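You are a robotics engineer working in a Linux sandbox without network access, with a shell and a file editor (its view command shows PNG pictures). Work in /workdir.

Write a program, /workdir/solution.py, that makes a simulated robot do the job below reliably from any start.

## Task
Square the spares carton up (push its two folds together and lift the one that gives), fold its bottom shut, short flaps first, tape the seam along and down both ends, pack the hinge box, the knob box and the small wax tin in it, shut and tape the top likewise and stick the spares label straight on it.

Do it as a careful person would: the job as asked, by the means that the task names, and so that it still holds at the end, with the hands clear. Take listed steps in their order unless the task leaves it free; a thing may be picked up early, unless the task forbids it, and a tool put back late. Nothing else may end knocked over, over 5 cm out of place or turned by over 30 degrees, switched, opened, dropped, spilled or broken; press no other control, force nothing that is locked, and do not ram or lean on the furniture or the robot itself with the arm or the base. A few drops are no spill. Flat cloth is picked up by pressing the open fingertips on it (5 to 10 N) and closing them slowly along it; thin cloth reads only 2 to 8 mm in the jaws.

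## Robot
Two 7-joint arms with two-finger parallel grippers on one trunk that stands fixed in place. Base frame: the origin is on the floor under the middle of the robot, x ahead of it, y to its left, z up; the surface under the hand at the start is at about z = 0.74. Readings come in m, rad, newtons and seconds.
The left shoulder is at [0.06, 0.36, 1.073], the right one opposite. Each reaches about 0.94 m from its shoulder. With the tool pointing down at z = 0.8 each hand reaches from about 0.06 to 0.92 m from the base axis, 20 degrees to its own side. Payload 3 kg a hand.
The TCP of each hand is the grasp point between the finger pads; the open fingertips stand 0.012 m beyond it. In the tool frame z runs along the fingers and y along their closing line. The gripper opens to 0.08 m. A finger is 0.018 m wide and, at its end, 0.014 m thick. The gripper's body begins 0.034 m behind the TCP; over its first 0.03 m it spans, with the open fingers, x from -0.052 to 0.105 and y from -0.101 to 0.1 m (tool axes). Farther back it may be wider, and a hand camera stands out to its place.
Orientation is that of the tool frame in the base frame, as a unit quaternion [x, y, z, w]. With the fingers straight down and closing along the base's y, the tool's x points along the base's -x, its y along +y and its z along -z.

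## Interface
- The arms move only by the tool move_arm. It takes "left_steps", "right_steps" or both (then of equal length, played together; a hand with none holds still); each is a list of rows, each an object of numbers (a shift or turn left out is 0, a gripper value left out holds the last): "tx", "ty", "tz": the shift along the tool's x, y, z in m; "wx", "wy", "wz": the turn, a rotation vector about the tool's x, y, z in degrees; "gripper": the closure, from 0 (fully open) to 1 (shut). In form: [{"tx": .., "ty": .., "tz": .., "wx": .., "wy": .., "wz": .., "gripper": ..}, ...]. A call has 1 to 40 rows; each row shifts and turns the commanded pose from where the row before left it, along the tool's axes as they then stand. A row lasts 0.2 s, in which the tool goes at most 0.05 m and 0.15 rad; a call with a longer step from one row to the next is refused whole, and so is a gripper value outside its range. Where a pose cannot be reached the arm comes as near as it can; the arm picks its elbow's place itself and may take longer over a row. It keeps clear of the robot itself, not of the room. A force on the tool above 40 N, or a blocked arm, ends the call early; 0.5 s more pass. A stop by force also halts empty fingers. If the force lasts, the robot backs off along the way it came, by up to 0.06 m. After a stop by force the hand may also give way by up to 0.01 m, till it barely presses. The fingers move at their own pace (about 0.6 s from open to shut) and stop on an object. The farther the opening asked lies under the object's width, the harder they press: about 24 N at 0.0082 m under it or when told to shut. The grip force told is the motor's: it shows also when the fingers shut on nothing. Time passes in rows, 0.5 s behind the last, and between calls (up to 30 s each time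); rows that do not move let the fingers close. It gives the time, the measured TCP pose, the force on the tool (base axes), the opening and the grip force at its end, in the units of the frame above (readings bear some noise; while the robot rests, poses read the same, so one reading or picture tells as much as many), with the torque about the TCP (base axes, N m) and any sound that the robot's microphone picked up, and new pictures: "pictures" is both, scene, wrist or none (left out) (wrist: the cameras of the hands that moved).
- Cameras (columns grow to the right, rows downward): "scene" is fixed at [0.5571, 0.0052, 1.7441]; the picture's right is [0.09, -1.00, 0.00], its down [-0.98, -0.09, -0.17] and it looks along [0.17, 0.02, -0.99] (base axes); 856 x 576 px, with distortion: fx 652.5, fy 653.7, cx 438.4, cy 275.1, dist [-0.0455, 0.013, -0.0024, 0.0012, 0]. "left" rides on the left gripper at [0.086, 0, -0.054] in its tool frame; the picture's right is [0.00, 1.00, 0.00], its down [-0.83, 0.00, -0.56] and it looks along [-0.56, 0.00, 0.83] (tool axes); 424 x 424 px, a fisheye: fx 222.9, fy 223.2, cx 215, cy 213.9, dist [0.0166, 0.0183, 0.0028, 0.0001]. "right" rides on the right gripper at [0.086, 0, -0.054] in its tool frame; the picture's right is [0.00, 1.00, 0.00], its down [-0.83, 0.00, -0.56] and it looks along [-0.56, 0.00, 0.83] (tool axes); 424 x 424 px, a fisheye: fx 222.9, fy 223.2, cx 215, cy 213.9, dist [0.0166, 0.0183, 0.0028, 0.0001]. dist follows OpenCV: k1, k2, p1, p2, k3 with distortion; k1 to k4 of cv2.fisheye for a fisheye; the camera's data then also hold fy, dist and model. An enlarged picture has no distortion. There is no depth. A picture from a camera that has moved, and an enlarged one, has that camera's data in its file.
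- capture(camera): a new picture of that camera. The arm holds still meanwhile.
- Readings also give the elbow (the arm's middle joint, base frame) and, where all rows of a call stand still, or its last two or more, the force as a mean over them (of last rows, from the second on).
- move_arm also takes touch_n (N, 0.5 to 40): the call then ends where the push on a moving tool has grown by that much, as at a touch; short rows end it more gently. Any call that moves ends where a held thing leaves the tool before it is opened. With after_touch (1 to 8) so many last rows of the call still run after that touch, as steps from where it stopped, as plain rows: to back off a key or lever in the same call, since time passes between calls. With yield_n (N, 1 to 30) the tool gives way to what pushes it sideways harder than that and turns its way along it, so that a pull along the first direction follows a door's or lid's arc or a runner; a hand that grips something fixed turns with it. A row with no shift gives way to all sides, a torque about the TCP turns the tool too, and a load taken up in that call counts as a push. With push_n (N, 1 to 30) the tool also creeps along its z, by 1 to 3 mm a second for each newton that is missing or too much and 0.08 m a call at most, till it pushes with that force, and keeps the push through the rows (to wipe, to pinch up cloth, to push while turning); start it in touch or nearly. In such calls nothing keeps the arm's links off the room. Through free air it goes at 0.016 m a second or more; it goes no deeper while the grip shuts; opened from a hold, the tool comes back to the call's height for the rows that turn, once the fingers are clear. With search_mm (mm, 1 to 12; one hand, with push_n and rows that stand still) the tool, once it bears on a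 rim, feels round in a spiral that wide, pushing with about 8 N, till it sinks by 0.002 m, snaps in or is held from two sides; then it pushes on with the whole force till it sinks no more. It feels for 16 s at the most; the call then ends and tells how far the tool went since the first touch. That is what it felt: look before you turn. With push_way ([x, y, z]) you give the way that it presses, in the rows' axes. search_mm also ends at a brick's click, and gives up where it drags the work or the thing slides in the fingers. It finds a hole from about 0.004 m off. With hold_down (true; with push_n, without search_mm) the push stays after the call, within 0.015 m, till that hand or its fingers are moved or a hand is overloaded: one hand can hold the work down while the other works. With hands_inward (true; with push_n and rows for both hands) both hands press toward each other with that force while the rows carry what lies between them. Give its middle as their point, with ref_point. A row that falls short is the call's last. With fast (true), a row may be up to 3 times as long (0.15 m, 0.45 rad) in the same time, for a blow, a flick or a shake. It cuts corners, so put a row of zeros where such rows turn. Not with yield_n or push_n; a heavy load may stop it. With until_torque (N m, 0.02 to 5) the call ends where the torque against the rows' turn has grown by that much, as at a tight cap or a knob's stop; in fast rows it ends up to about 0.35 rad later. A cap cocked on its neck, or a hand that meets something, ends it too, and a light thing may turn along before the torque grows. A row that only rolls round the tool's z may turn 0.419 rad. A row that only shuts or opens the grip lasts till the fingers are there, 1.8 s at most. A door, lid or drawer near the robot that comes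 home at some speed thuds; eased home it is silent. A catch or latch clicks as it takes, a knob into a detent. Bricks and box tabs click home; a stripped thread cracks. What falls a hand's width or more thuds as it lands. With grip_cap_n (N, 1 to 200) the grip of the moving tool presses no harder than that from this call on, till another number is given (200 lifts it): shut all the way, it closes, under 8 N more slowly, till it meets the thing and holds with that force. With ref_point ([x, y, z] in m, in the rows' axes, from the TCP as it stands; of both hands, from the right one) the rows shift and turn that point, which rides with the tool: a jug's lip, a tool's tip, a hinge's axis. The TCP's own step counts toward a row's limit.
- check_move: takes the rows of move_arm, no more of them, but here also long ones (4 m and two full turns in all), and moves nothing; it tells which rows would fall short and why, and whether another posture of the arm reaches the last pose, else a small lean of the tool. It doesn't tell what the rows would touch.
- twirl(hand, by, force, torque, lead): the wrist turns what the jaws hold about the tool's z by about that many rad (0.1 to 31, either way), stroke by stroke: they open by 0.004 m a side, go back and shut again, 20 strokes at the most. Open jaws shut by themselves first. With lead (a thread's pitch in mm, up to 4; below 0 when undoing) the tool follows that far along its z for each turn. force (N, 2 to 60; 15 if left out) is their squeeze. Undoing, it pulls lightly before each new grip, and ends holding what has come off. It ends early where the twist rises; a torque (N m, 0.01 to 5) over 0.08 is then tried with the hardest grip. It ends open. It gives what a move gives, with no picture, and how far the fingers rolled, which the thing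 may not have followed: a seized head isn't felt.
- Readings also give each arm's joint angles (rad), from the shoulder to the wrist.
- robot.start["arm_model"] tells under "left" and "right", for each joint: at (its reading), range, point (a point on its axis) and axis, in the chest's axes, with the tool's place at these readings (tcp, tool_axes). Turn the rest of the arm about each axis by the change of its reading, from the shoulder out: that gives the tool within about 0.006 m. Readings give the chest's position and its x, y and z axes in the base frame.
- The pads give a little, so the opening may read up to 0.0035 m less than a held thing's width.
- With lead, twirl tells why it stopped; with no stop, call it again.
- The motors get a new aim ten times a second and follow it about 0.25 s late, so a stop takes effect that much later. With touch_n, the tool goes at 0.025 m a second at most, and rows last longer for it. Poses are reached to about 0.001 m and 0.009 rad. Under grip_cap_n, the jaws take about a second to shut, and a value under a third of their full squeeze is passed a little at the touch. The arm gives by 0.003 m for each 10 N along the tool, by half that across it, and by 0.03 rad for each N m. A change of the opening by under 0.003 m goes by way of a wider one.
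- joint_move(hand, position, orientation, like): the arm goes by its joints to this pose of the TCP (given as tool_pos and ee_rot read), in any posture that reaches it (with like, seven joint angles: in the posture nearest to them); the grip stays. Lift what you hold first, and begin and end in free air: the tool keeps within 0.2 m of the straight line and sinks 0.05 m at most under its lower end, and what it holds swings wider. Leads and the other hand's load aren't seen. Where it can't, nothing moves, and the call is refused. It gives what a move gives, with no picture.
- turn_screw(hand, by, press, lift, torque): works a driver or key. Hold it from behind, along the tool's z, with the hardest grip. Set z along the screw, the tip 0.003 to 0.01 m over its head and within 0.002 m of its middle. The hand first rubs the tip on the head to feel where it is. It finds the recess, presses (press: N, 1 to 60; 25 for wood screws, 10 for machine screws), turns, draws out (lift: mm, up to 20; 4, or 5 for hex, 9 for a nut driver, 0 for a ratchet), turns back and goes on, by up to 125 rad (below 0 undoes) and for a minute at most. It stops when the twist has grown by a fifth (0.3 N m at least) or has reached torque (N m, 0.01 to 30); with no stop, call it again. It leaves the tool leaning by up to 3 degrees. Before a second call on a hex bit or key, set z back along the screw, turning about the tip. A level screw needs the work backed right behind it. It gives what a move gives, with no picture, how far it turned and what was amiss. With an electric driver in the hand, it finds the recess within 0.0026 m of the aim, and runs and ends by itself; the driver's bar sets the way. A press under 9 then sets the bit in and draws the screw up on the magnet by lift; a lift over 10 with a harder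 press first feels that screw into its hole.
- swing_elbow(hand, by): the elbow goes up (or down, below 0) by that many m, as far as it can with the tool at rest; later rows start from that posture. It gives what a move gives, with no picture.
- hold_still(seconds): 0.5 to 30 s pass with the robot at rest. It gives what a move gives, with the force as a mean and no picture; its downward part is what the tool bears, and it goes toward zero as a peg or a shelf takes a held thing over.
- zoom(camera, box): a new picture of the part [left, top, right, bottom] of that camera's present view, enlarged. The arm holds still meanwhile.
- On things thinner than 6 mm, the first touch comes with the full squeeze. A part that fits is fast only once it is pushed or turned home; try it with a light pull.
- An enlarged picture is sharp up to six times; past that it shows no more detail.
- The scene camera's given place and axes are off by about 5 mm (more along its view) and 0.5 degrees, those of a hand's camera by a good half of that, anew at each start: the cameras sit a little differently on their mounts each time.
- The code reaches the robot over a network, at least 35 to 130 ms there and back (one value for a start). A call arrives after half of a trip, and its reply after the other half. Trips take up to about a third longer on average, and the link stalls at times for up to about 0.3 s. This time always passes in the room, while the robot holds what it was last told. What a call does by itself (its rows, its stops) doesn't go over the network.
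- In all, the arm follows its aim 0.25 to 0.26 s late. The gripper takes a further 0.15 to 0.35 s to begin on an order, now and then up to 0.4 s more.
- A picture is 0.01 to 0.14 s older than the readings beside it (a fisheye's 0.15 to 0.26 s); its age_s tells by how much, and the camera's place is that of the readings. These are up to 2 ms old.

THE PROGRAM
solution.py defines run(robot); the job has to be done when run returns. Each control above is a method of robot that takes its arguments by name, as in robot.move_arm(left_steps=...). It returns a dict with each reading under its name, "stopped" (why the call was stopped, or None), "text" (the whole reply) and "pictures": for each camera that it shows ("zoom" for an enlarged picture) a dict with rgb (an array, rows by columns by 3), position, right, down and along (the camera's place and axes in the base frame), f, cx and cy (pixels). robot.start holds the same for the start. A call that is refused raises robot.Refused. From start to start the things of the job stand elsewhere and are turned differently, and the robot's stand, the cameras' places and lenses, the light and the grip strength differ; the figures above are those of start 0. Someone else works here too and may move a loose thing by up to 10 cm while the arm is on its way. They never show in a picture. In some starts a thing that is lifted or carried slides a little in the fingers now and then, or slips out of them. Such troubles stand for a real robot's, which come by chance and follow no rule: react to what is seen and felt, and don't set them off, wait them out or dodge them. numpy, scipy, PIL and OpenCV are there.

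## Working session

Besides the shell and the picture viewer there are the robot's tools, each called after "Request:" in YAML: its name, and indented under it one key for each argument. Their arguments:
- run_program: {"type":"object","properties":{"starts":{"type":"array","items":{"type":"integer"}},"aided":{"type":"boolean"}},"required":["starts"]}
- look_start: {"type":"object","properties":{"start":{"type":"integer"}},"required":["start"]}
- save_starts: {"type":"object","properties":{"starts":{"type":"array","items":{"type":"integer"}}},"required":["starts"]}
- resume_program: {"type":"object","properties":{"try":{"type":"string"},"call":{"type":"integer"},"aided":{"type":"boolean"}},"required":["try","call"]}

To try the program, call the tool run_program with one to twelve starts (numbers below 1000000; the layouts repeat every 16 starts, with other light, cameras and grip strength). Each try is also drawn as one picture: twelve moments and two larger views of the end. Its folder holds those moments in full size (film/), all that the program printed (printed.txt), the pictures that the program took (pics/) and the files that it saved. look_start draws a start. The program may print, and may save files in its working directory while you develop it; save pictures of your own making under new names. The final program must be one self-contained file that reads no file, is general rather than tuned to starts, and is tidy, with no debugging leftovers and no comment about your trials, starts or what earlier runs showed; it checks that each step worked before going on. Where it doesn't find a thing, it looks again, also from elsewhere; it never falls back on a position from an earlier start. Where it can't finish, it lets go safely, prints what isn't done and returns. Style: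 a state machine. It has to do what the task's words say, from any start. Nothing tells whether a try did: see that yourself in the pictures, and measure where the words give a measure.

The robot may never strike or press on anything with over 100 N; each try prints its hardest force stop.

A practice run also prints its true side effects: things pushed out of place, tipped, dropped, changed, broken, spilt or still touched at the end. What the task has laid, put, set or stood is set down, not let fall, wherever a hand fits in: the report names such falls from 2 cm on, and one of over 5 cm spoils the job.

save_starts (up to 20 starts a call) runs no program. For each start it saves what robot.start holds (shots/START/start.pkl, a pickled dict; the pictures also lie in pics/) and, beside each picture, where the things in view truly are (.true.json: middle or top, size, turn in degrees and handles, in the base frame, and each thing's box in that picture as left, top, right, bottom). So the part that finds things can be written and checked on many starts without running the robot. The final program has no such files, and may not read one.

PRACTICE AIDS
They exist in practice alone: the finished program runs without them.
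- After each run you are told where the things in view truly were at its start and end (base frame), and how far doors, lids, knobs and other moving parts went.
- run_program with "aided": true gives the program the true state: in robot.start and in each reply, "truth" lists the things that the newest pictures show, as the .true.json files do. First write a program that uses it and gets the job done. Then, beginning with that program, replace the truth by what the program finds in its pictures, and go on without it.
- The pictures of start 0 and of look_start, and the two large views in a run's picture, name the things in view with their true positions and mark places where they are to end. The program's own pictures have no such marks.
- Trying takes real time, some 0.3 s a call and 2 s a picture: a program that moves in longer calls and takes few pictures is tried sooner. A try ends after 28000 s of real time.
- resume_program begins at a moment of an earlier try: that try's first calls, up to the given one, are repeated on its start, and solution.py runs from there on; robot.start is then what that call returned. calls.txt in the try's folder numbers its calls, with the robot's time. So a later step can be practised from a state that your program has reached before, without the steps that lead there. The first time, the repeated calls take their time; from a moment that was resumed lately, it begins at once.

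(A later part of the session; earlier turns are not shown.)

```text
truly, at the end (base frame, m): spares carton middle [0.643, -0.134, 0.792], turned 180.0 degrees; spares label middle [0.641, -0.094, 0.845], turned -90.0 degrees; red tape gun middle [0.637, -0.463, 0.769], turned 83.0 degrees; spares carton front top flap middle [0.643, -0.093, 0.843], turned to 90.2 degrees (shut 90.0, open 0.0); spares carton back top flap middle [0.637, -0.011, 0.843], turned to 90.1 degrees (shut 90.0, open 0.0); spares carton back wall middle [0.637, 0.03, 0.792], turned to 92.4 degrees (shut 90.0, open 0.0); spares carton right top flap middle [0.569, -0.05, 0.839], turned to 89.9 degrees (shut 90.0, open 0.0); label feeder middle [0.841, -0.4, 0.777], turned -90.0 degrees; spares carton right wall middle [0.528, -0.052, 0.792], turned to 87.6 degrees (shut 90.0, open 0.0)
truly, parts that move: spares carton back bottom flap turns from 90 (shut) to 0 (open) degrees: 0 at the start, -62.4 to 90.3 on the way, 90 at the end; spares carton right bottom flap turns from 90 (shut) to 0 (open) degrees: -0 at the start, -0 to 126 on the way, 89.7 at the end; spares carton left bottom flap turns from 90 (shut) to 0 (open) degrees: 0 at the start, 0 to 127 on the way, 89.7 at the end; spares carton back wall turns from 90 (shut) to 0 (open) degrees: 178 at the start, 45 to 178 on the way, 92.4 at the end; spares carton right wall turns from 90 (shut) to 0 (open) degrees: 2 at the start, 2 to 135 on the way, 87.6 at the end; spares carton front bottom flap turns from 90 (shut) to 0 (open) degrees: 0 at the start, -10.8 to 90.3 on the way, 90 at the end; spares carton left wall turns from 90 (shut) to 0 (open) degrees: 2 at the start, 2 to 135 on the way, 87.6 at the end; spares carton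 back top flap turns from 90 (shut) to 0 (open) degrees: 0 at the start, -60.2 to 90.3 on the way, 90.1 at the end
fetch_gun: the arm stopped in row 8 (right hand): the held thing left the tool; the commanded pose is now the measured one
The carton is packed, shut and labelled.

start 316: the program ran to its end; ended at 808 s after 331 calls; force stops 0; side effects: none; picture: runs/061_start316/film.png
truly, at the start (base frame, m): spares carton middle [0.7, 0.1, 0.742], turned -90.0 degrees; hinge box middle [0.693, 0.389, 0.755], turned 103.0 degrees; spares carton inside top [0.655, 0.1, 0.823], turned -90.0 degrees; knob box middle [0.89, 0.248, 0.758], turned -3.0 degrees; small wax tin middle [0.846, 0.375, 0.757], turned -157.0 degrees; spares label middle [0.815, -0.3, 0.815], turned -90.0 degrees; spares carton right bottom flap middle [0.613, -0.09, 0.745], turned to -0.0 degrees (shut 90.0, open 0.0); spares carton back bottom flap middle [0.609, -0.06, 0.751], turned to 0.0 degrees (shut 90.0, open 0.0); red tape gun middle [0.635, -0.366, 0.769], turned 82.0 degrees; spares carton right wall middle [0.7, -0.09, 0.745], turned to 2.0 degrees (shut 90.0, open 0.0); spares carton back wall middle [0.7, -0.06, 0.751], turned to 178.0 degrees (shut 90.0, open 0.0); spares carton front bottom flap middle [0.609, 0.1, 0.742], turned to 0.0 degrees (shut 90.0, open 0.0); spares carton right top flap middle [0.787, -0.09, 0.745], turned to -0.0 degrees (shut 90.0, open 0.0); spares carton left bottom flap middle [0.613, 0.13, 0.748], turned to 0.0 degrees (shut 90.0, open 0.0); spares carton back top flap middle [0.791, -0.06, 0.751], turned to 0.0 degrees (shut 90.0, open 0.0); spares carton left wall middle [0.7, 0.13, 0.748], turned to 2.0 degrees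 (shut 90.0, open 0.0)
truly, at the end (base frame, m): spares carton middle [0.645, -0.078, 0.792], turned -179.0 degrees; spares label middle [0.651, -0.037, 0.845], turned -88.0 degrees; red tape gun middle [0.634, -0.357, 0.769], turned 85.0 degrees; spares carton front top flap middle [0.644, -0.037, 0.843], turned to 90.2 degrees (shut 90.0, open 0.0); spares carton right top flap middle [0.572, 0.003, 0.839], turned to 89.9 degrees (shut 90.0, open 0.0); spares carton right wall middle [0.531, 0.002, 0.792], turned to 89.8 degrees (shut 90.0, open 0.0); spares carton left top flap middle [0.714, 0.005, 0.839], turned to 89.9 degrees (shut 90.0, open 0.0); spares carton back top flap middle [0.642, 0.045, 0.843], turned to 90.0 degrees (shut 90.0, open 0.0); spares carton back wall middle [0.641, 0.086, 0.792], turned to 90.2 degrees (shut 90.0, open 0.0); label feeder middle [0.841, -0.3, 0.777], turned -90.0 degrees
truly, parts that move: spares carton right bottom flap turns from 90 (shut) to 0 (open) degrees: -0 at the start, -0 to 125.3 on the way, 89.7 at the end; spares carton back bottom flap turns from 90 (shut) to 0 (open) degrees: 0 at the start, -60.9 to 90.3 on the way, 90 at the end; spares carton right wall turns from 90 (shut) to 0 (open) degrees: 2 at the start, 2 to 135 on the way, 89.8 at the end; spares carton back wall turns from 90 (shut) to 0 (open) degrees: 178 at the start, 45 to 178 on the way, 90.2 at the end; spares carton front bottom flap turns from 90 (shut) to 0 (open) degrees: 0 at the start, -10 to 90.3 on the way, 90 at the end; spares carton right top flap turns from 90 (shut) to 0 (open) degrees: -0 at the start, -0 to 127.6 on the way, 89.9 at the end; spares carton left bottom flap turns from 90 (shut) to 0 (open) degrees: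 0 at the start, 0 to 126.2 on the way, 89.7 at the end; spares carton back top flap turns from 90 (shut) to 0 (open) degrees: 0 at the start, -59.7 to 90.3 on the way, 90 at the end
The carton is packed, shut and labelled.

start 317: the program ran to its end; ended at 873 s after 355 calls; force stops 0; side effects: none; picture: runs/061_start317/film.png
truly, at the start (base frame, m): spares carton middle [0.715, 0.018, 0.742], turned -80.0 degrees; hinge box middle [0.905, 0.263, 0.755], turned 88.0 degrees; spares carton inside top [0.671, 0.01, 0.823], turned -80.0 degrees; knob box middle [0.677, 0.206, 0.758], turned 35.0 degrees; small wax tin middle [0.604, 0.35, 0.757], turned -154.0 degrees; spares label middle [0.812, -0.402, 0.815], turned -99.0 degrees; spares carton back bottom flap middle [0.654, -0.155, 0.751], turned to 0.0 degrees (shut 90.0, open 0.0); spares carton right bottom flap middle [0.663, -0.184, 0.745], turned to -0.0 degrees (shut 90.0, open 0.0); spares carton left bottom flap middle [0.623, 0.032, 0.748], turned to 0.0 degrees (shut 90.0, open 0.0); spares carton back wall middle [0.743, -0.139, 0.751], turned to 178.0 degrees (shut 90.0, open 0.0); spares carton right wall middle [0.749, -0.169, 0.745], turned to 2.0 degrees (shut 90.0, open 0.0); spares carton front bottom flap middle [0.625, 0.002, 0.742], turned to 0.0 degrees (shut 90.0, open 0.0); spares carton left wall middle [0.709, 0.048, 0.748], turned to 2.0 degrees (shut 90.0, open 0.0); red tape gun middle [0.663, -0.483, 0.769], turned 89.0 degrees; spares carton right top flap middle [0.835, -0.153, 0.745], turned to -0.0 degrees (shut 90.0, open 0.0); spares carton back top flap middle [0.833, -0.122, 0.751], turned to 0.0 degrees (shut 90.0, open 0.0)
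truly, at the end (base frame, m): spares carton middle [0.645, -0.131, 0.792], turned 179.0 degrees; spares label middle [0.647, -0.087, 0.845], turned -91.0 degrees; red tape gun middle [0.66, -0.477, 0.769], turned 90.0 degrees; spares carton back top flap middle [0.641, -0.008, 0.843], turned to 90.0 degrees (shut 90.0, open 0.0); spares carton front top flap middle [0.646, -0.09, 0.843], turned to 90.2 degrees (shut 90.0, open 0.0); spares carton back wall middle [0.641, 0.033, 0.792], turned to 92.4 degrees (shut 90.0, open 0.0); spares carton right top flap middle [0.572, -0.046, 0.839], turned to 89.9 degrees (shut 90.0, open 0.0); label feeder middle [0.838, -0.406, 0.777], turned -99.0 degrees; spares carton right wall middle [0.531, -0.047, 0.792], turned to 87.6 degrees (shut 90.0, open 0.0)
truly, parts that move: spares carton back bottom flap turns from 90 (shut) to 0 (open) degrees: 0 at the start, -62.4 to 90.3 on the way, 90 at the end; spares carton right bottom flap turns from 90 (shut) to 0 (open) degrees: -0 at the start, -0 to 126.6 on the way, 89.7 at the end; spares carton left bottom flap turns from 90 (shut) to 0 (open) degrees: 0 at the start, 0 to 126.8 on the way, 89.7 at the end; spares carton back wall turns from 90 (shut) to 0 (open) degrees: 178 at the start, 45 to 178 on the way, 92.4 at the end; spares carton right wall turns from 90 (shut) to 0 (open) degrees: 2 at the start, 2 to 135 on the way, 87.6 at the end; spares carton front bottom flap turns from 90 (shut) to 0 (open) degrees: 0 at the start, -10 to 90.3 on the way, 90 at the end; spares carton left wall turns from 90 (shut) to 0 (open) degrees: 2 at the start, 2 to 135 on the way, 87.6 at the end; spares carton right top flap turns from 90 (shut) to 0 (open) degrees: -0 at the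 start, -0 to 125.3 on the way, 89.9 at the end
The carton is packed, shut and labelled.

start 318: the program ran to its end; ended at 961 s after 392 calls; force stops 0; side effects: none; picture: runs/061_start318/film.png
truly, at the start (base frame, m): hinge box middle [0.669, 0.382, 0.755], turned 75.0 degrees; spares carton inside top [0.654, 0.139, 0.823], turned -101.0 degrees; knob box middle [0.576, 0.357, 0.758], turned -91.0 degrees; small wax tin middle [0.812, 0.394, 0.757], turned 65.0 degrees; spares label middle [0.891, -0.256, 0.815], turned -121.0 degrees; spares carton back bottom flap middle [0.578, -0.009, 0.751], turned to 0.0 degrees (shut 90.0, open 0.0); spares carton right bottom flap middle [0.576, -0.039, 0.745], turned to -0.0 degrees (shut 90.0, open 0.0); spares carton left bottom flap middle [0.618, 0.177, 0.748], turned to 0.0 degrees (shut 90.0, open 0.0); spares carton back wall middle [0.668, -0.026, 0.751], turned to 178.0 degrees (shut 90.0, open 0.0); spares carton front bottom flap middle [0.608, 0.148, 0.742], turned to 0.0 degrees (shut 90.0, open 0.0); spares carton left wall middle [0.704, 0.161, 0.748], turned to 2.0 degrees (shut 90.0, open 0.0); spares carton back top flap middle [0.758, -0.043, 0.751], turned to 0.0 degrees (shut 90.0, open 0.0); red tape gun middle [0.714, -0.323, 0.769], turned 79.0 degrees; spares carton left top flap middle [0.789, 0.144, 0.748], turned to 0.0 degrees (shut 90.0, open 0.0)
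truly, at the end (base frame, m): spares carton middle [0.643, -0.047, 0.792], turned -180.0 degrees; spares label middle [0.642, -0.008, 0.845], turned -90.0 degrees; spares carton front top flap middle [0.643, -0.007, 0.843], turned to 90.2 degrees (shut 90.0, open 0.0); red tape gun middle [0.709, -0.324, 0.769], turned 81.0 degrees; spares carton right top flap middle [0.569, 0.036, 0.839], turned to 89.9 degrees (shut 90.0, open 0.0); spares carton left top flap middle [0.711, 0.033, 0.839], turned to 89.9 degrees (shut 90.0, open 0.0); spares carton right wall middle [0.528, 0.034, 0.792], turned to 87.6 degrees (shut 90.0, open 0.0); spares carton back top flap middle [0.636, 0.075, 0.843], turned to 90.0 degrees (shut 90.0, open 0.0); spares carton back wall middle [0.636, 0.116, 0.792], turned to 92.4 degrees (shut 90.0, open 0.0)
truly, parts that move: spares carton back bottom flap turns from 90 (shut) to 0 (open) degrees: 0 at the start, -62.6 to 90.3 on the way, 90 at the end; spares carton right bottom flap turns from 90 (shut) to 0 (open) degrees: -0 at the start, -0 to 127.4 on the way, 89.7 at the end; spares carton left bottom flap turns from 90 (shut) to 0 (open) degrees: 0 at the start, 0 to 125.8 on the way, 89.7 at the end; spares carton back wall turns from 90 (shut) to 0 (open) degrees: 178 at the start, 45 to 178 on the way, 92.4 at the end; spares carton front bottom flap turns from 90 (shut) to 0 (open) degrees: 0 at the start, -10.7 to 90.3 on the way, 90 at the end; spares carton left wall turns from 90 (shut) to 0 (open) degrees: 2 at the start, 2 to 135 on the way, 87.6 at the end; spares carton back top flap turns from 90 (shut) to 0 (open) degrees: 0 at the start, -61.3 to 90.3 on the way, 90 at the end; spares carton left top flap turns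 from 90 (shut) to 0 (open) degrees: 0 at the start, -1.4 to 127.5 on the way, 89.9 at the end
check_tape: the arm stopped in row 1 (right hand): the held thing left the tool; the commanded pose is now the measured one
The carton is packed, shut and labelled.

start 319: the program ran to its end; ended at 870 s after 352 calls; force stops 0; side effects: none; picture: runs/061_start319/film.png
truly, at the start (base frame, m): hinge box middle [0.73, 0.247, 0.755], turned 7.0 degrees; spares carton inside top [0.64, -0.056, 0.823], turned -108.0 degrees; knob box middle [0.79, 0.15, 0.758], turned -137.0 degrees; small wax tin middle [0.868, 0.044, 0.757], turned 0.0 degrees; spares label middle [0.875, -0.364, 0.815], turned -91.0 degrees; spares carton back bottom flap middle [0.546, -0.194, 0.751], turned to 0.0 degrees (shut 90.0, open 0.0); spares carton right bottom flap middle [0.541, -0.224, 0.745], turned to -0.0 degrees (shut 90.0, open 0.0); spares carton back wall middle [0.633, -0.222, 0.751], turned to 178.0 degrees (shut 90.0, open 0.0); spares carton right wall middle [0.624, -0.251, 0.745], turned to 2.0 degrees (shut 90.0, open 0.0); spares carton front bottom flap middle [0.595, -0.042, 0.742], turned to 0.0 degrees (shut 90.0, open 0.0); spares carton left bottom flap middle [0.608, -0.014, 0.748], turned to 0.0 degrees (shut 90.0, open 0.0); spares carton back top flap middle [0.72, -0.25, 0.751], turned to 0.0 degrees (shut 90.0, open 0.0); spares carton right top flap middle [0.707, -0.277, 0.745], turned to -0.0 degrees (shut 90.0, open 0.0); spares carton left wall middle [0.692, -0.041, 0.748], turned to 2.0 degrees (shut 90.0, open 0.0); spares carton front top flap middle [0.769, -0.098, 0.742], turned to 0.0 degrees (shut 90.0, open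 0.0); spares carton left top flap middle [0.775, -0.068, 0.748], turned to 0.0 degrees (shut 90.0, open 0.0)
truly, at the end (base frame, m): spares carton middle [0.642, -0.134, 0.792], turned 179.0 degrees; spares label middle [0.643, -0.091, 0.845], turned -91.0 degrees; red tape gun middle [0.723, -0.517, 0.769], turned 102.0 degrees; spares carton front top flap middle [0.642, -0.094, 0.843], turned to 90.2 degrees (shut 90.0, open 0.0); spares carton back top flap middle [0.636, -0.011, 0.843], turned to 90.0 degrees (shut 90.0, open 0.0); spares carton back wall middle [0.637, 0.029, 0.792], turned to 92.4 degrees (shut 90.0, open 0.0); spares carton right top flap middle [0.568, -0.05, 0.839], turned to 89.9 degrees (shut 90.0, open 0.0); spares carton left top flap middle [0.711, -0.055, 0.839], turned to 89.9 degrees (shut 90.0, open 0.0)
truly, parts that move: spares carton back bottom flap turns from 90 (shut) to 0 (open) degrees: 0 at the start, -61.7 to 90.3 on the way, 90 at the end; spares carton right bottom flap turns from 90 (shut) to 0 (open) degrees: -0 at the start, -0 to 126.3 on the way, 89.7 at the end; spares carton back wall turns from 90 (shut) to 0 (open) degrees: 178 at the start, 45 to 178 on the way, 92.4 at the end; spares carton right wall turns from 90 (shut) to 0 (open) degrees: 2 at the start, 2 to 135 on the way, 87.6 at the end; spares carton front bottom flap turns from 90 (shut) to 0 (open) degrees: 0 at the start, -8.6 to 90.3 on the way, 90 at the end; spares carton left bottom flap turns from 90 (shut) to 0 (open) degrees: 0 at the start, 0 to 127.6 on the way, 89.7 at the end; spares carton back top flap turns from 90 (shut) to 0 (open) degrees: 0 at the start, -61.5 to 90.3 on the way, 90 at the end; spares carton right top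 flap turns from 90 (shut) to 0 (open) degrees: -0 at the start, -0 to 127.5 on the way, 89.9 at the end
The carton is packed, shut and labelled.

start 320: the program ran to its end; ended at 874 s after 368 calls; force stops 0; side effects: none; picture: runs/061_start320/film.png
truly, at the start (base frame, m): hinge box middle [0.613, 0.335, 0.755], turned 121.0 degrees; spares carton inside top [0.677, 0.153, 0.823], turned -107.0 degrees; knob box middle [0.754, 0.341, 0.758], turned 162.0 degrees; small wax tin middle [0.837, -0.102, 0.757], turned 72.0 degrees; spares label middle [0.828, -0.288, 0.815], turned -80.0 degrees; spares carton back bottom flap middle [0.586, 0.014, 0.751], turned to 0.0 degrees (shut 90.0, open 0.0); red tape gun middle [0.639, -0.333, 0.769], turned 92.0 degrees; spares carton back wall middle [0.674, -0.013, 0.751], turned to 178.0 degrees (shut 90.0, open 0.0); spares carton left bottom flap middle [0.645, 0.195, 0.748], turned to 0.0 degrees (shut 90.0, open 0.0); spares carton front bottom flap middle [0.632, 0.167, 0.742], turned to 0.0 degrees (shut 90.0, open 0.0); spares carton right top flap middle [0.749, -0.066, 0.745], turned to -0.0 degrees (shut 90.0, open 0.0); spares carton back top flap middle [0.761, -0.039, 0.751], turned to 0.0 degrees (shut 90.0, open 0.0); spares carton left wall middle [0.728, 0.169, 0.748], turned to 2.0 degrees (shut 90.0, open 0.0)
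truly, at the end (base frame, m): spares carton middle [0.645, -0.045, 0.792], turned 180.0 degrees; spares label middle [0.643, -0.004, 0.845], turned -90.0 degrees; red tape gun middle [0.639, -0.335, 0.769], turned 94.0 degrees; spares carton front top flap middle [0.645, -0.004, 0.843], turned to 90.2 degrees (shut 90.0, open 0.0); spares carton right top flap middle [0.57, 0.039, 0.839], turned to 89.9 degrees (shut 90.0, open 0.0); spares carton left top flap middle [0.713, 0.035, 0.839], turned to 89.9 degrees (shut 90.0, open 0.0); spares carton right wall middle [0.53, 0.037, 0.792], turned to 87.6 degrees (shut 90.0, open 0.0); spares carton back top flap middle [0.638, 0.078, 0.843], turned to 90.0 degrees (shut 90.0, open 0.0); spares carton back wall middle [0.638, 0.119, 0.792], turned to 92.4 degrees (shut 90.0, open 0.0); label feeder middle [0.854, -0.284, 0.777], turned -80.0 degrees
truly, parts that move: spares carton back bottom flap turns from 90 (shut) to 0 (open) degrees: 0 at the start, -59.7 to 90.3 on the way, 90 at the end; spares carton back wall turns from 90 (shut) to 0 (open) degrees: 178 at the start, 45 to 178 on the way, 92.4 at the end; spares carton left bottom flap turns from 90 (shut) to 0 (open) degrees: 0 at the start, 0 to 126 on the way, 89.7 at the end; spares carton front bottom flap turns from 90 (shut) to 0 (open) degrees: 0 at the start, -10.7 to 90.3 on the way, 90 at the end; spares carton right top flap turns from 90 (shut) to 0 (open) degrees: -0 at the start, -0 to 126.9 on the way, 89.9 at the end; spares carton back top flap turns from 90 (shut) to 0 (open) degrees: 0 at the start, -61.4 to 90.3 on the way, 90 at the end; spares carton left wall turns from 90 (shut) to 0 (open) degrees: 2 at the start, 2 to 135 on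 the way, 87.6 at the end; spares carton left top flap turns from 90 (shut) to 0 (open) degrees: 0 at the start, -1.4 to 125.7 on the way, 89.9 at the end
The carton is packed, shut and labelled.

start 321: the program ran to its end; ended at 893 s after 383 calls; force stops 0; side effects: none; picture: runs/061_start321/film.png
truly, at the start (base frame, m): spares carton middle [0.695, -0.113, 0.742], turned -73.0 degrees; hinge box middle [0.743, 0.159, 0.755], turned 119.0 degrees; spares carton inside top [0.653, -0.126, 0.823], turned -73.0 degrees; knob box middle [0.575, 0.068, 0.758], turned 6.0 degrees; small wax tin middle [0.898, 0.132, 0.757], turned -172.0 degrees; spares label middle [0.885, -0.467, 0.815], turned -94.0 degrees; spares carton back bottom flap middle [0.656, -0.293, 0.751], turned to 0.0 degrees (shut 90.0, open 0.0); spares carton right bottom flap middle [0.669, -0.32, 0.745], turned to -0.0 degrees (shut 90.0, open 0.0); spares carton back wall middle [0.743, -0.265, 0.751], turned to 178.0 degrees (shut 90.0, open 0.0); spares carton right wall middle [0.752, -0.294, 0.745], turned to 2.0 degrees (shut 90.0, open 0.0); red tape gun middle [0.666, -0.535, 0.769], turned 65.0 degrees; spares carton front bottom flap middle [0.608, -0.14, 0.742], turned to 0.0 degrees (shut 90.0, open 0.0); spares carton left bottom flap middle [0.603, -0.11, 0.748], turned to 0.0 degrees (shut 90.0, open 0.0); spares carton back top flap middle [0.831, -0.238, 0.751], turned to 0.0 degrees (shut 90.0, open 0.0); spares carton right top flap middle [0.836, -0.268, 0.745], turned to -0.0 degrees (shut 90.0, open 0.0); spares carton left wall middle [0.686, -0.084, 0.748], turned to 2.0 degrees (shut 90.0, open 0.0)
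truly, at the end (base frame, m): spares carton middle [0.651, -0.13, 0.792], turned 180.0 degrees; spares label middle [0.639, -0.089, 0.845], turned -89.0 degrees; red tape gun middle [0.669, -0.534, 0.769], turned 66.0 degrees; spares carton back top flap middle [0.645, -0.007, 0.843], turned to 90.1 degrees (shut 90.0, open 0.0); spares carton front top flap middle [0.651, -0.09, 0.843], turned to 90.2 degrees (shut 90.0, open 0.0); spares carton back wall middle [0.645, 0.033, 0.792], turned to 92.4 degrees (shut 90.0, open 0.0); spares carton right top flap middle [0.577, -0.047, 0.839], turned to 89.9 degrees (shut 90.0, open 0.0)
truly, parts that move: spares carton back bottom flap turns from 90 (shut) to 0 (open) degrees: 0 at the start, -62.4 to 90.3 on the way, 90 at the end; spares carton right bottom flap turns from 90 (shut) to 0 (open) degrees: -0 at the start, -0 to 126.7 on the way, 89.7 at the end; spares carton back wall turns from 90 (shut) to 0 (open) degrees: 178 at the start, 45 to 178 on the way, 92.4 at the end; spares carton right wall turns from 90 (shut) to 0 (open) degrees: 2 at the start, 2 to 135 on the way, 87.6 at the end; spares carton front bottom flap turns from 90 (shut) to 0 (open) degrees: 0 at the start, -10.4 to 90.3 on the way, 90 at the end; spares carton left bottom flap turns from 90 (shut) to 0 (open) degrees: 0 at the start, 0 to 127.1 on the way, 89.7 at the end; spares carton back top flap turns from 90 (shut) to 0 (open) degrees: 0 at the start, -59.8 to 90.3 on the way, 90.1 at the end; spares carton right top flap turns from 90 (shut) to 0 (open) degrees: -0 at the start, -0 to 126.1 on the way, 89.9 at the end
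turn_over: the arm stopped in row 9 (left hand): the arm was blocked (hand on something outside); the commanded pose is now the measured one
while letting go: the arm stopped in row 2 (left hand): the arm was blocked; the commanded pose is now the measured one
The carton is packed, shut and labelled.

start 322: the program ran to its end; ended at 826 s after 345 calls; force stops 0; side effects: none; picture: runs/061_start322/film.png
truly, at the start (base frame, m): hinge box middle [0.819, 0.532, 0.755], turned 165.0 degrees; spares carton inside top [0.593, 0.238, 0.823], turned -79.0 degrees; knob box middle [0.64, 0.465, 0.758], turned 95.0 degrees; small wax tin middle [0.909, 0.137, 0.757], turned 179.0 degrees; spares label middle [0.787, -0.238, 0.815], turned -95.0 degrees; spares carton back bottom flap middle [0.576, 0.072, 0.751], turned to 0.0 degrees (shut 90.0, open 0.0); spares carton back wall middle [0.666, 0.089, 0.751], turned to 178.0 degrees (shut 90.0, open 0.0); spares carton back top flap middle [0.756, 0.106, 0.751], turned to 0.0 degrees (shut 90.0, open 0.0); spares carton left bottom flap middle [0.545, 0.26, 0.748], turned to 0.0 degrees (shut 90.0, open 0.0); red tape gun middle [0.65, -0.315, 0.769], turned 94.0 degrees; spares carton left wall middle [0.631, 0.276, 0.748], turned to 2.0 degrees (shut 90.0, open 0.0); spares carton front bottom flap middle [0.547, 0.229, 0.742], turned to 0.0 degrees (shut 90.0, open 0.0); label feeder middle [0.813, -0.24, 0.777], turned -95.0 degrees; spares carton left top flap middle [0.717, 0.292, 0.748], turned to 0.0 degrees (shut 90.0, open 0.0); spares carton front top flap middle [0.726, 0.263, 0.742], turned to 0.0 degrees (shut 90.0, open 0.0)
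truly, at the end (base frame, m): spares carton middle [0.647, -0.015, 0.792], turned -179.0 degrees; spares label middle [0.643, 0.026, 0.845], turned -89.0 degrees; red tape gun middle [0.643, -0.311, 0.769], turned 96.0 degrees; spares carton front top flap middle [0.646, 0.025, 0.843], turned to 90.2 degrees (shut 90.0, open 0.0); spares carton right top flap middle [0.571, 0.067, 0.839], turned to 89.9 degrees (shut 90.0, open 0.0); spares carton right wall middle [0.531, 0.065, 0.792], turned to 87.6 degrees (shut 90.0, open 0.0); label feeder middle [0.812, -0.24, 0.777], turned -95.0 degrees; spares carton left top flap middle [0.714, 0.066, 0.839], turned to 89.9 degrees (shut 90.0, open 0.0); spares carton back top flap middle [0.639, 0.107, 0.843], turned to 90.1 degrees (shut 90.0, open 0.0); spares carton back wall middle [0.638, 0.148, 0.792], turned to 92.4 degrees (shut 90.0, open 0.0)
truly, parts that move: spares carton back bottom flap turns from 90 (shut) to 0 (open) degrees: 0 at the start, -60.5 to 90.3 on the way, 90 at the end; spares carton back wall turns from 90 (shut) to 0 (open) degrees: 178 at the start, 45 to 178 on the way, 92.4 at the end; spares carton back top flap turns from 90 (shut) to 0 (open) degrees: 0 at the start, -61 to 90.3 on the way, 90.1 at the end; spares carton left bottom flap turns from 90 (shut) to 0 (open) degrees: 0 at the start, 0 to 126.4 on the way, 89.7 at the end; spares carton left wall turns from 90 (shut) to 0 (open) degrees: 2 at the start, 2 to 135 on the way, 87.6 at the end; spares carton front bottom flap turns from 90 (shut) to 0 (open) degrees: 0 at the start, -10.9 to 90.3 on the way, 90 at the end; spares carton left top flap turns from 90 (shut) to 0 (open) degrees: 0 at the start, -1.4 to 124.3 on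 the way, 89.9 at the end; spares carton front top flap turns from 90 (shut) to 0 (open) degrees: 0 at the start, -10.6 to 90.3 on the way, 90.2 at the end
The carton is packed, shut and labelled.

start 323: the program ran to its end; ended at 791 s after 333 calls; force stops 0; side effects: none; picture: runs/061_start323/film.png
truly, at the start (base frame, m): spares carton middle [0.7, 0.0, 0.742], turned -90.0 degrees; hinge box middle [0.779, 0.282, 0.755], turned 172.0 degrees; spares carton inside top [0.655, 0.0, 0.823], turned -90.0 degrees; knob box middle [0.597, 0.29, 0.758], turned -70.0 degrees; small wax tin middle [0.757, 0.182, 0.757], turned 26.0 degrees; spares label middle [0.815, -0.4, 0.815], turned -90.0 degrees; spares carton back bottom flap middle [0.609, -0.16, 0.751], turned to 0.0 degrees (shut 90.0, open 0.0); spares carton left bottom flap middle [0.613, 0.03, 0.748], turned to 0.0 degrees (shut 90.0, open 0.0); spares carton back wall middle [0.7, -0.16, 0.751], turned to 178.0 degrees (shut 90.0, open 0.0); spares carton left wall middle [0.7, 0.03, 0.748], turned to 2.0 degrees (shut 90.0, open 0.0); spares carton front bottom flap middle [0.609, 0.0, 0.742], turned to 0.0 degrees (shut 90.0, open 0.0); red tape gun middle [0.635, -0.466, 0.769], turned 82.0 degrees; spares carton left top flap middle [0.787, 0.03, 0.748], turned to 0.0 degrees (shut 90.0, open 0.0); spares carton back top flap middle [0.791, -0.16, 0.751], turned to 0.0 degrees (shut 90.0, open 0.0); spares carton front top flap middle [0.791, 0.0, 0.742], turned to 0.0 degrees (shut 90.0, open 0.0)
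truly, at the end (base frame, m): spares carton middle [0.643, -0.134, 0.792], turned 179.0 degrees; spares label middle [0.632, -0.095, 0.845], turned -91.0 degrees; red tape gun middle [0.631, -0.465, 0.769], turned 84.0 degrees; spares carton front top flap middle [0.643, -0.094, 0.843], turned to 90.2 degrees (shut 90.0, open 0.0); spares carton back top flap middle [0.638, -0.011, 0.843], turned to 90.0 degrees (shut 90.0, open 0.0); spares carton back wall middle [0.639, 0.029, 0.792], turned to 92.4 degrees (shut 90.0, open 0.0); spares carton right top flap middle [0.57, -0.05, 0.839], turned to 89.9 degrees (shut 90.0, open 0.0); label feeder middle [0.841, -0.4, 0.777], turned -90.0 degrees; spares carton left top flap middle [0.712, -0.055, 0.839], turned to 89.9 degrees (shut 90.0, open 0.0)
truly, parts that move: spares carton back bottom flap turns from 90 (shut) to 0 (open) degrees: 0 at the start, -59.2 to 90.3 on the way, 90 at the end; spares carton left bottom flap turns from 90 (shut) to 0 (open) degrees: 0 at the start, 0 to 128.9 on the way, 89.7 at the end; spares carton back wall turns from 90 (shut) to 0 (open) degrees: 178 at the start, 45 to 178 on the way, 92.4 at the end; spares carton left wall turns from 90 (shut) to 0 (open) degrees: 2 at the start, 2 to 135 on the way, 87.6 at the end; spares carton front bottom flap turns from 90 (shut) to 0 (open) degrees: 0 at the start, -9.5 to 90.3 on the way, 90 at the end; spares carton left top flap turns from 90 (shut) to 0 (open) degrees: 0 at the start, -1.4 to 127.4 on the way, 89.9 at the end; spares carton back top flap turns from 90 (shut) to 0 (open) degrees: 0 at the start, -62.3 to 90.3 on the way, 90 at the end; spares carton front top flap turns from 90 (shut) to 0 (open) degrees: 0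 at the start, -10.8 to 90.3 on the way, 90.2 at the end
The carton is packed, shut and labelled.
```

View /workdir/runs/061_start314/film.png

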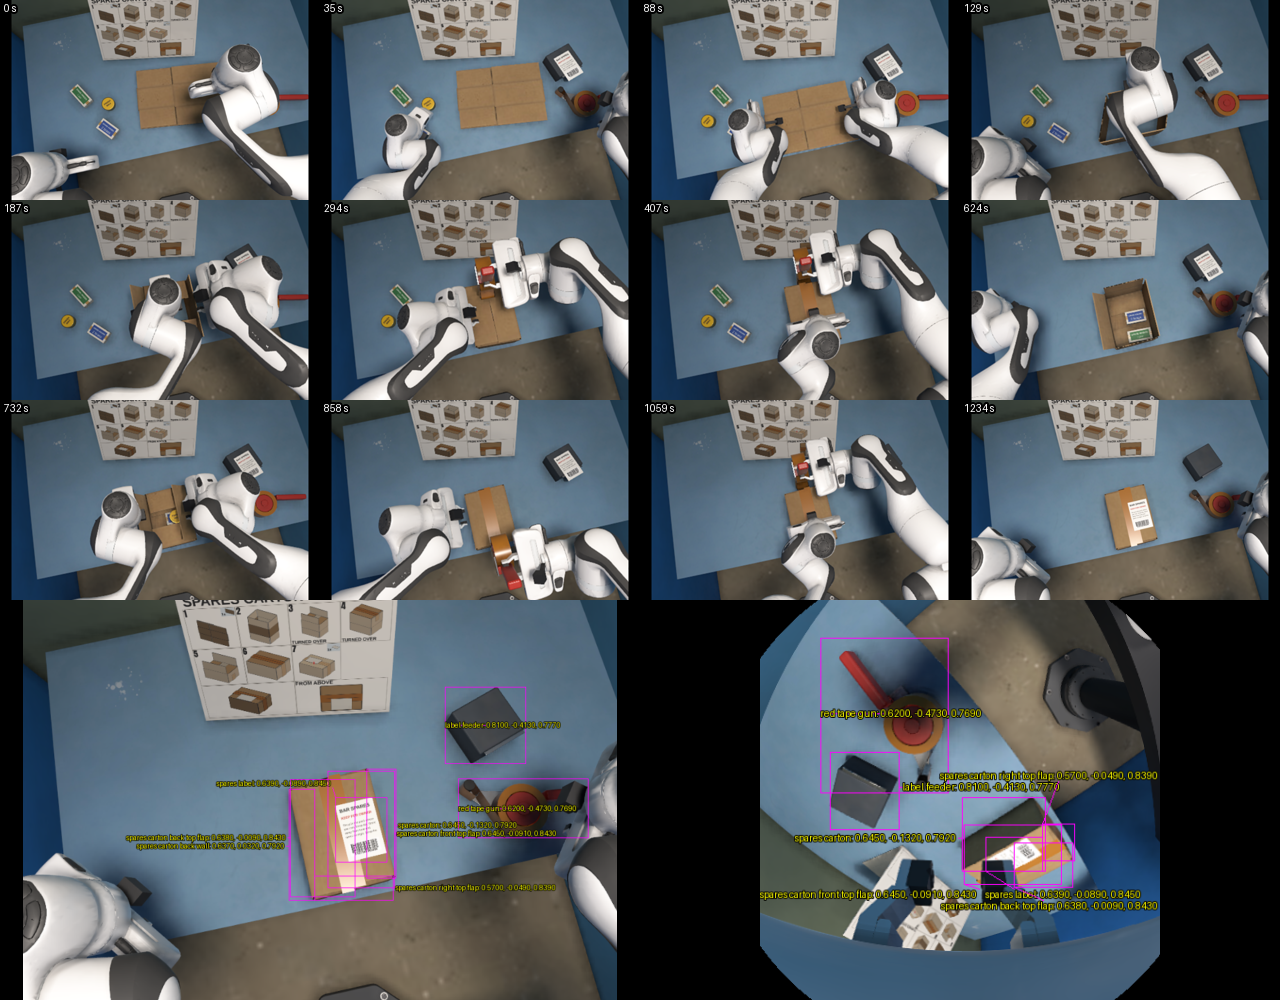

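```bash
cd /workdir && cp solution.py dev/solution_061.py && cp -r src dev/src_061 && ls runs/061_start314 runs/061_start314/film && ls runs/061_start314/pics | grep png | wc -l && grep -n "def " src/p3.py
```

```text
runs/061_start314:
calls.txt
film
film.png
pics
printed.txt
solution.py

runs/061_start314/film:
00_0s.png
01_35s.png
02_88s.png
03_129s.png
04_187s.png
05_294s.png
06_407s.png
07_624s.png
08_732s.png
09_858s.png
10_1059s.png
11_1234s.png
86
14:def aloft(hand_pose, height=TRAVEL_Z):
19:def on_folds(flat, middle, left_rise, right_rise, squeeze, left_lean, right_lean):
28:def on_fold(flat, side, point, lean):
33:def on_short_flap(carton, side, shear, fold, radius, off=0.0):
44:def on_long_flap(carton, side, fold, radius, lean, off=0.0, inside=False):
54:def on_front_edge(carton, fold, radius):
60:def on_front_corner(carton, fold, width):
67:def sagged(droop, slid, aside=0.0, swung=0.0):
72:def with_gun(carton, grasp, x, height, slope, y):
79:def on_long_walls(carton, height, roll, slope, gap):
87:def in_carton(carton, x, height, roll):
92:def pinching(frame, x, height, pitch, width=0.0):
114:    def __init__(self, robot):
129:    def run(self):
135:    def step(self, state):
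147:    def tick_off(self, step):
151:    def is_done(self, step):
155:    def face(self):
159:    def let_go(self):
176:    def note_loss(self, hand, thing):
184:    def both(self, pairs, **options):
191:    def views(self, width=None, **ways):
198:    def table_views(self):
204:    def locate(self, thing, views, least=0.45):
215:    def find(self, things):
225:    def close_in(self, hand, thing, look_from, width):
237:    def inspect(self):
260:    def look_inside(self):
274:    def grasp_for(self, hand, item, place, most_lean=35):
293:    def pick_up(self, hand, thing, grasp_at, width):
295:        def grasp_or_stop(place):
314:    def forget(self, hand):
318:    def release(self, hand):
323:    def set_down(self, hand, place):
333:    def room_at(self, item, place):
339:    def is_parked(self, item, place):
345:    def parking_place(self, item):
363:    def pull_nearer(self, item):
367:        def contact(place):
376:        def merit(shift):
398:    def survey(self):
417:    def clear_space(self):
437:    def stand_by(self, *hands):
445:    def look_at_flat(self):
457:    def place_flat(self):
461:        def hands(place, height):
476:    def square_up(self):
480:        def at_folds(gap, left_height=0.0, right_height=0.0):
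508:    def sees_tube(self):
518:    def stand_up(self):
526:        def tipped(angle):
548:    def turn_crosswise(self):
555:    def fold_short_flaps(self):
559:        def hands(fold, radius, off=0.0):
576:    def swivel(self, y, yaw):
598:    def turn_lengthwise(self):
603:    def spread_back_flap(self):
607:        def hands(back, front, back_off=0.0, front_off=0.0):
621:    def fold_front_flap(self):
625:        def holder(height, y=0.02):
628:        def edge(*folds, radius=0.078):
649:    def fold_back_flap(self):
653:        def corner(*folds):
656:        def pusher(*rows):
678:    def hold_shut(self):
682:        def astride(height):
685:        def width(fold):
695:    def hold_down(self, spot):
702:    def gun(self, x, height, slope, twist=0.0, y=0.0):
706:    def weakness(self):
710:    def roller_place(self):
715:    def see_gun_in_hand(self, views):
717:        def handle(numbers):
728:    def meet(self, normal, distance, newtons):
735:    def roll(self, *way, step=0.006, turn=0.13):
741:    def check_tape_ran(self):
747:    def gun_way(self):
751:    def put_gun_back(self):
765:    def return_gun(self):
777:    def fetch_gun(self):
789:    def tape_far_end(self):
802:    def tape_seam(self):
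806:        def beside_seam(height):
818:    def tape_near_end(self):
830:    def check_tape(self):
840:    def turn_over(self):
845:        def hands(*args):
865:    def pack(self):
881:    def leave_carton(self):
889:    def make_room(self):
902:    def shove(self):
909:        def swung(share, height):
922:    def fetch_label(self):
924:        def hand(place, x, height, width=0.05):
939:    def stick_label(self):
961:    def press_label(self):
966:        def dab(x, height):
985:    def take_stock(self):
1015:    def find_unpacked(self):
1022:def run(robot):
```

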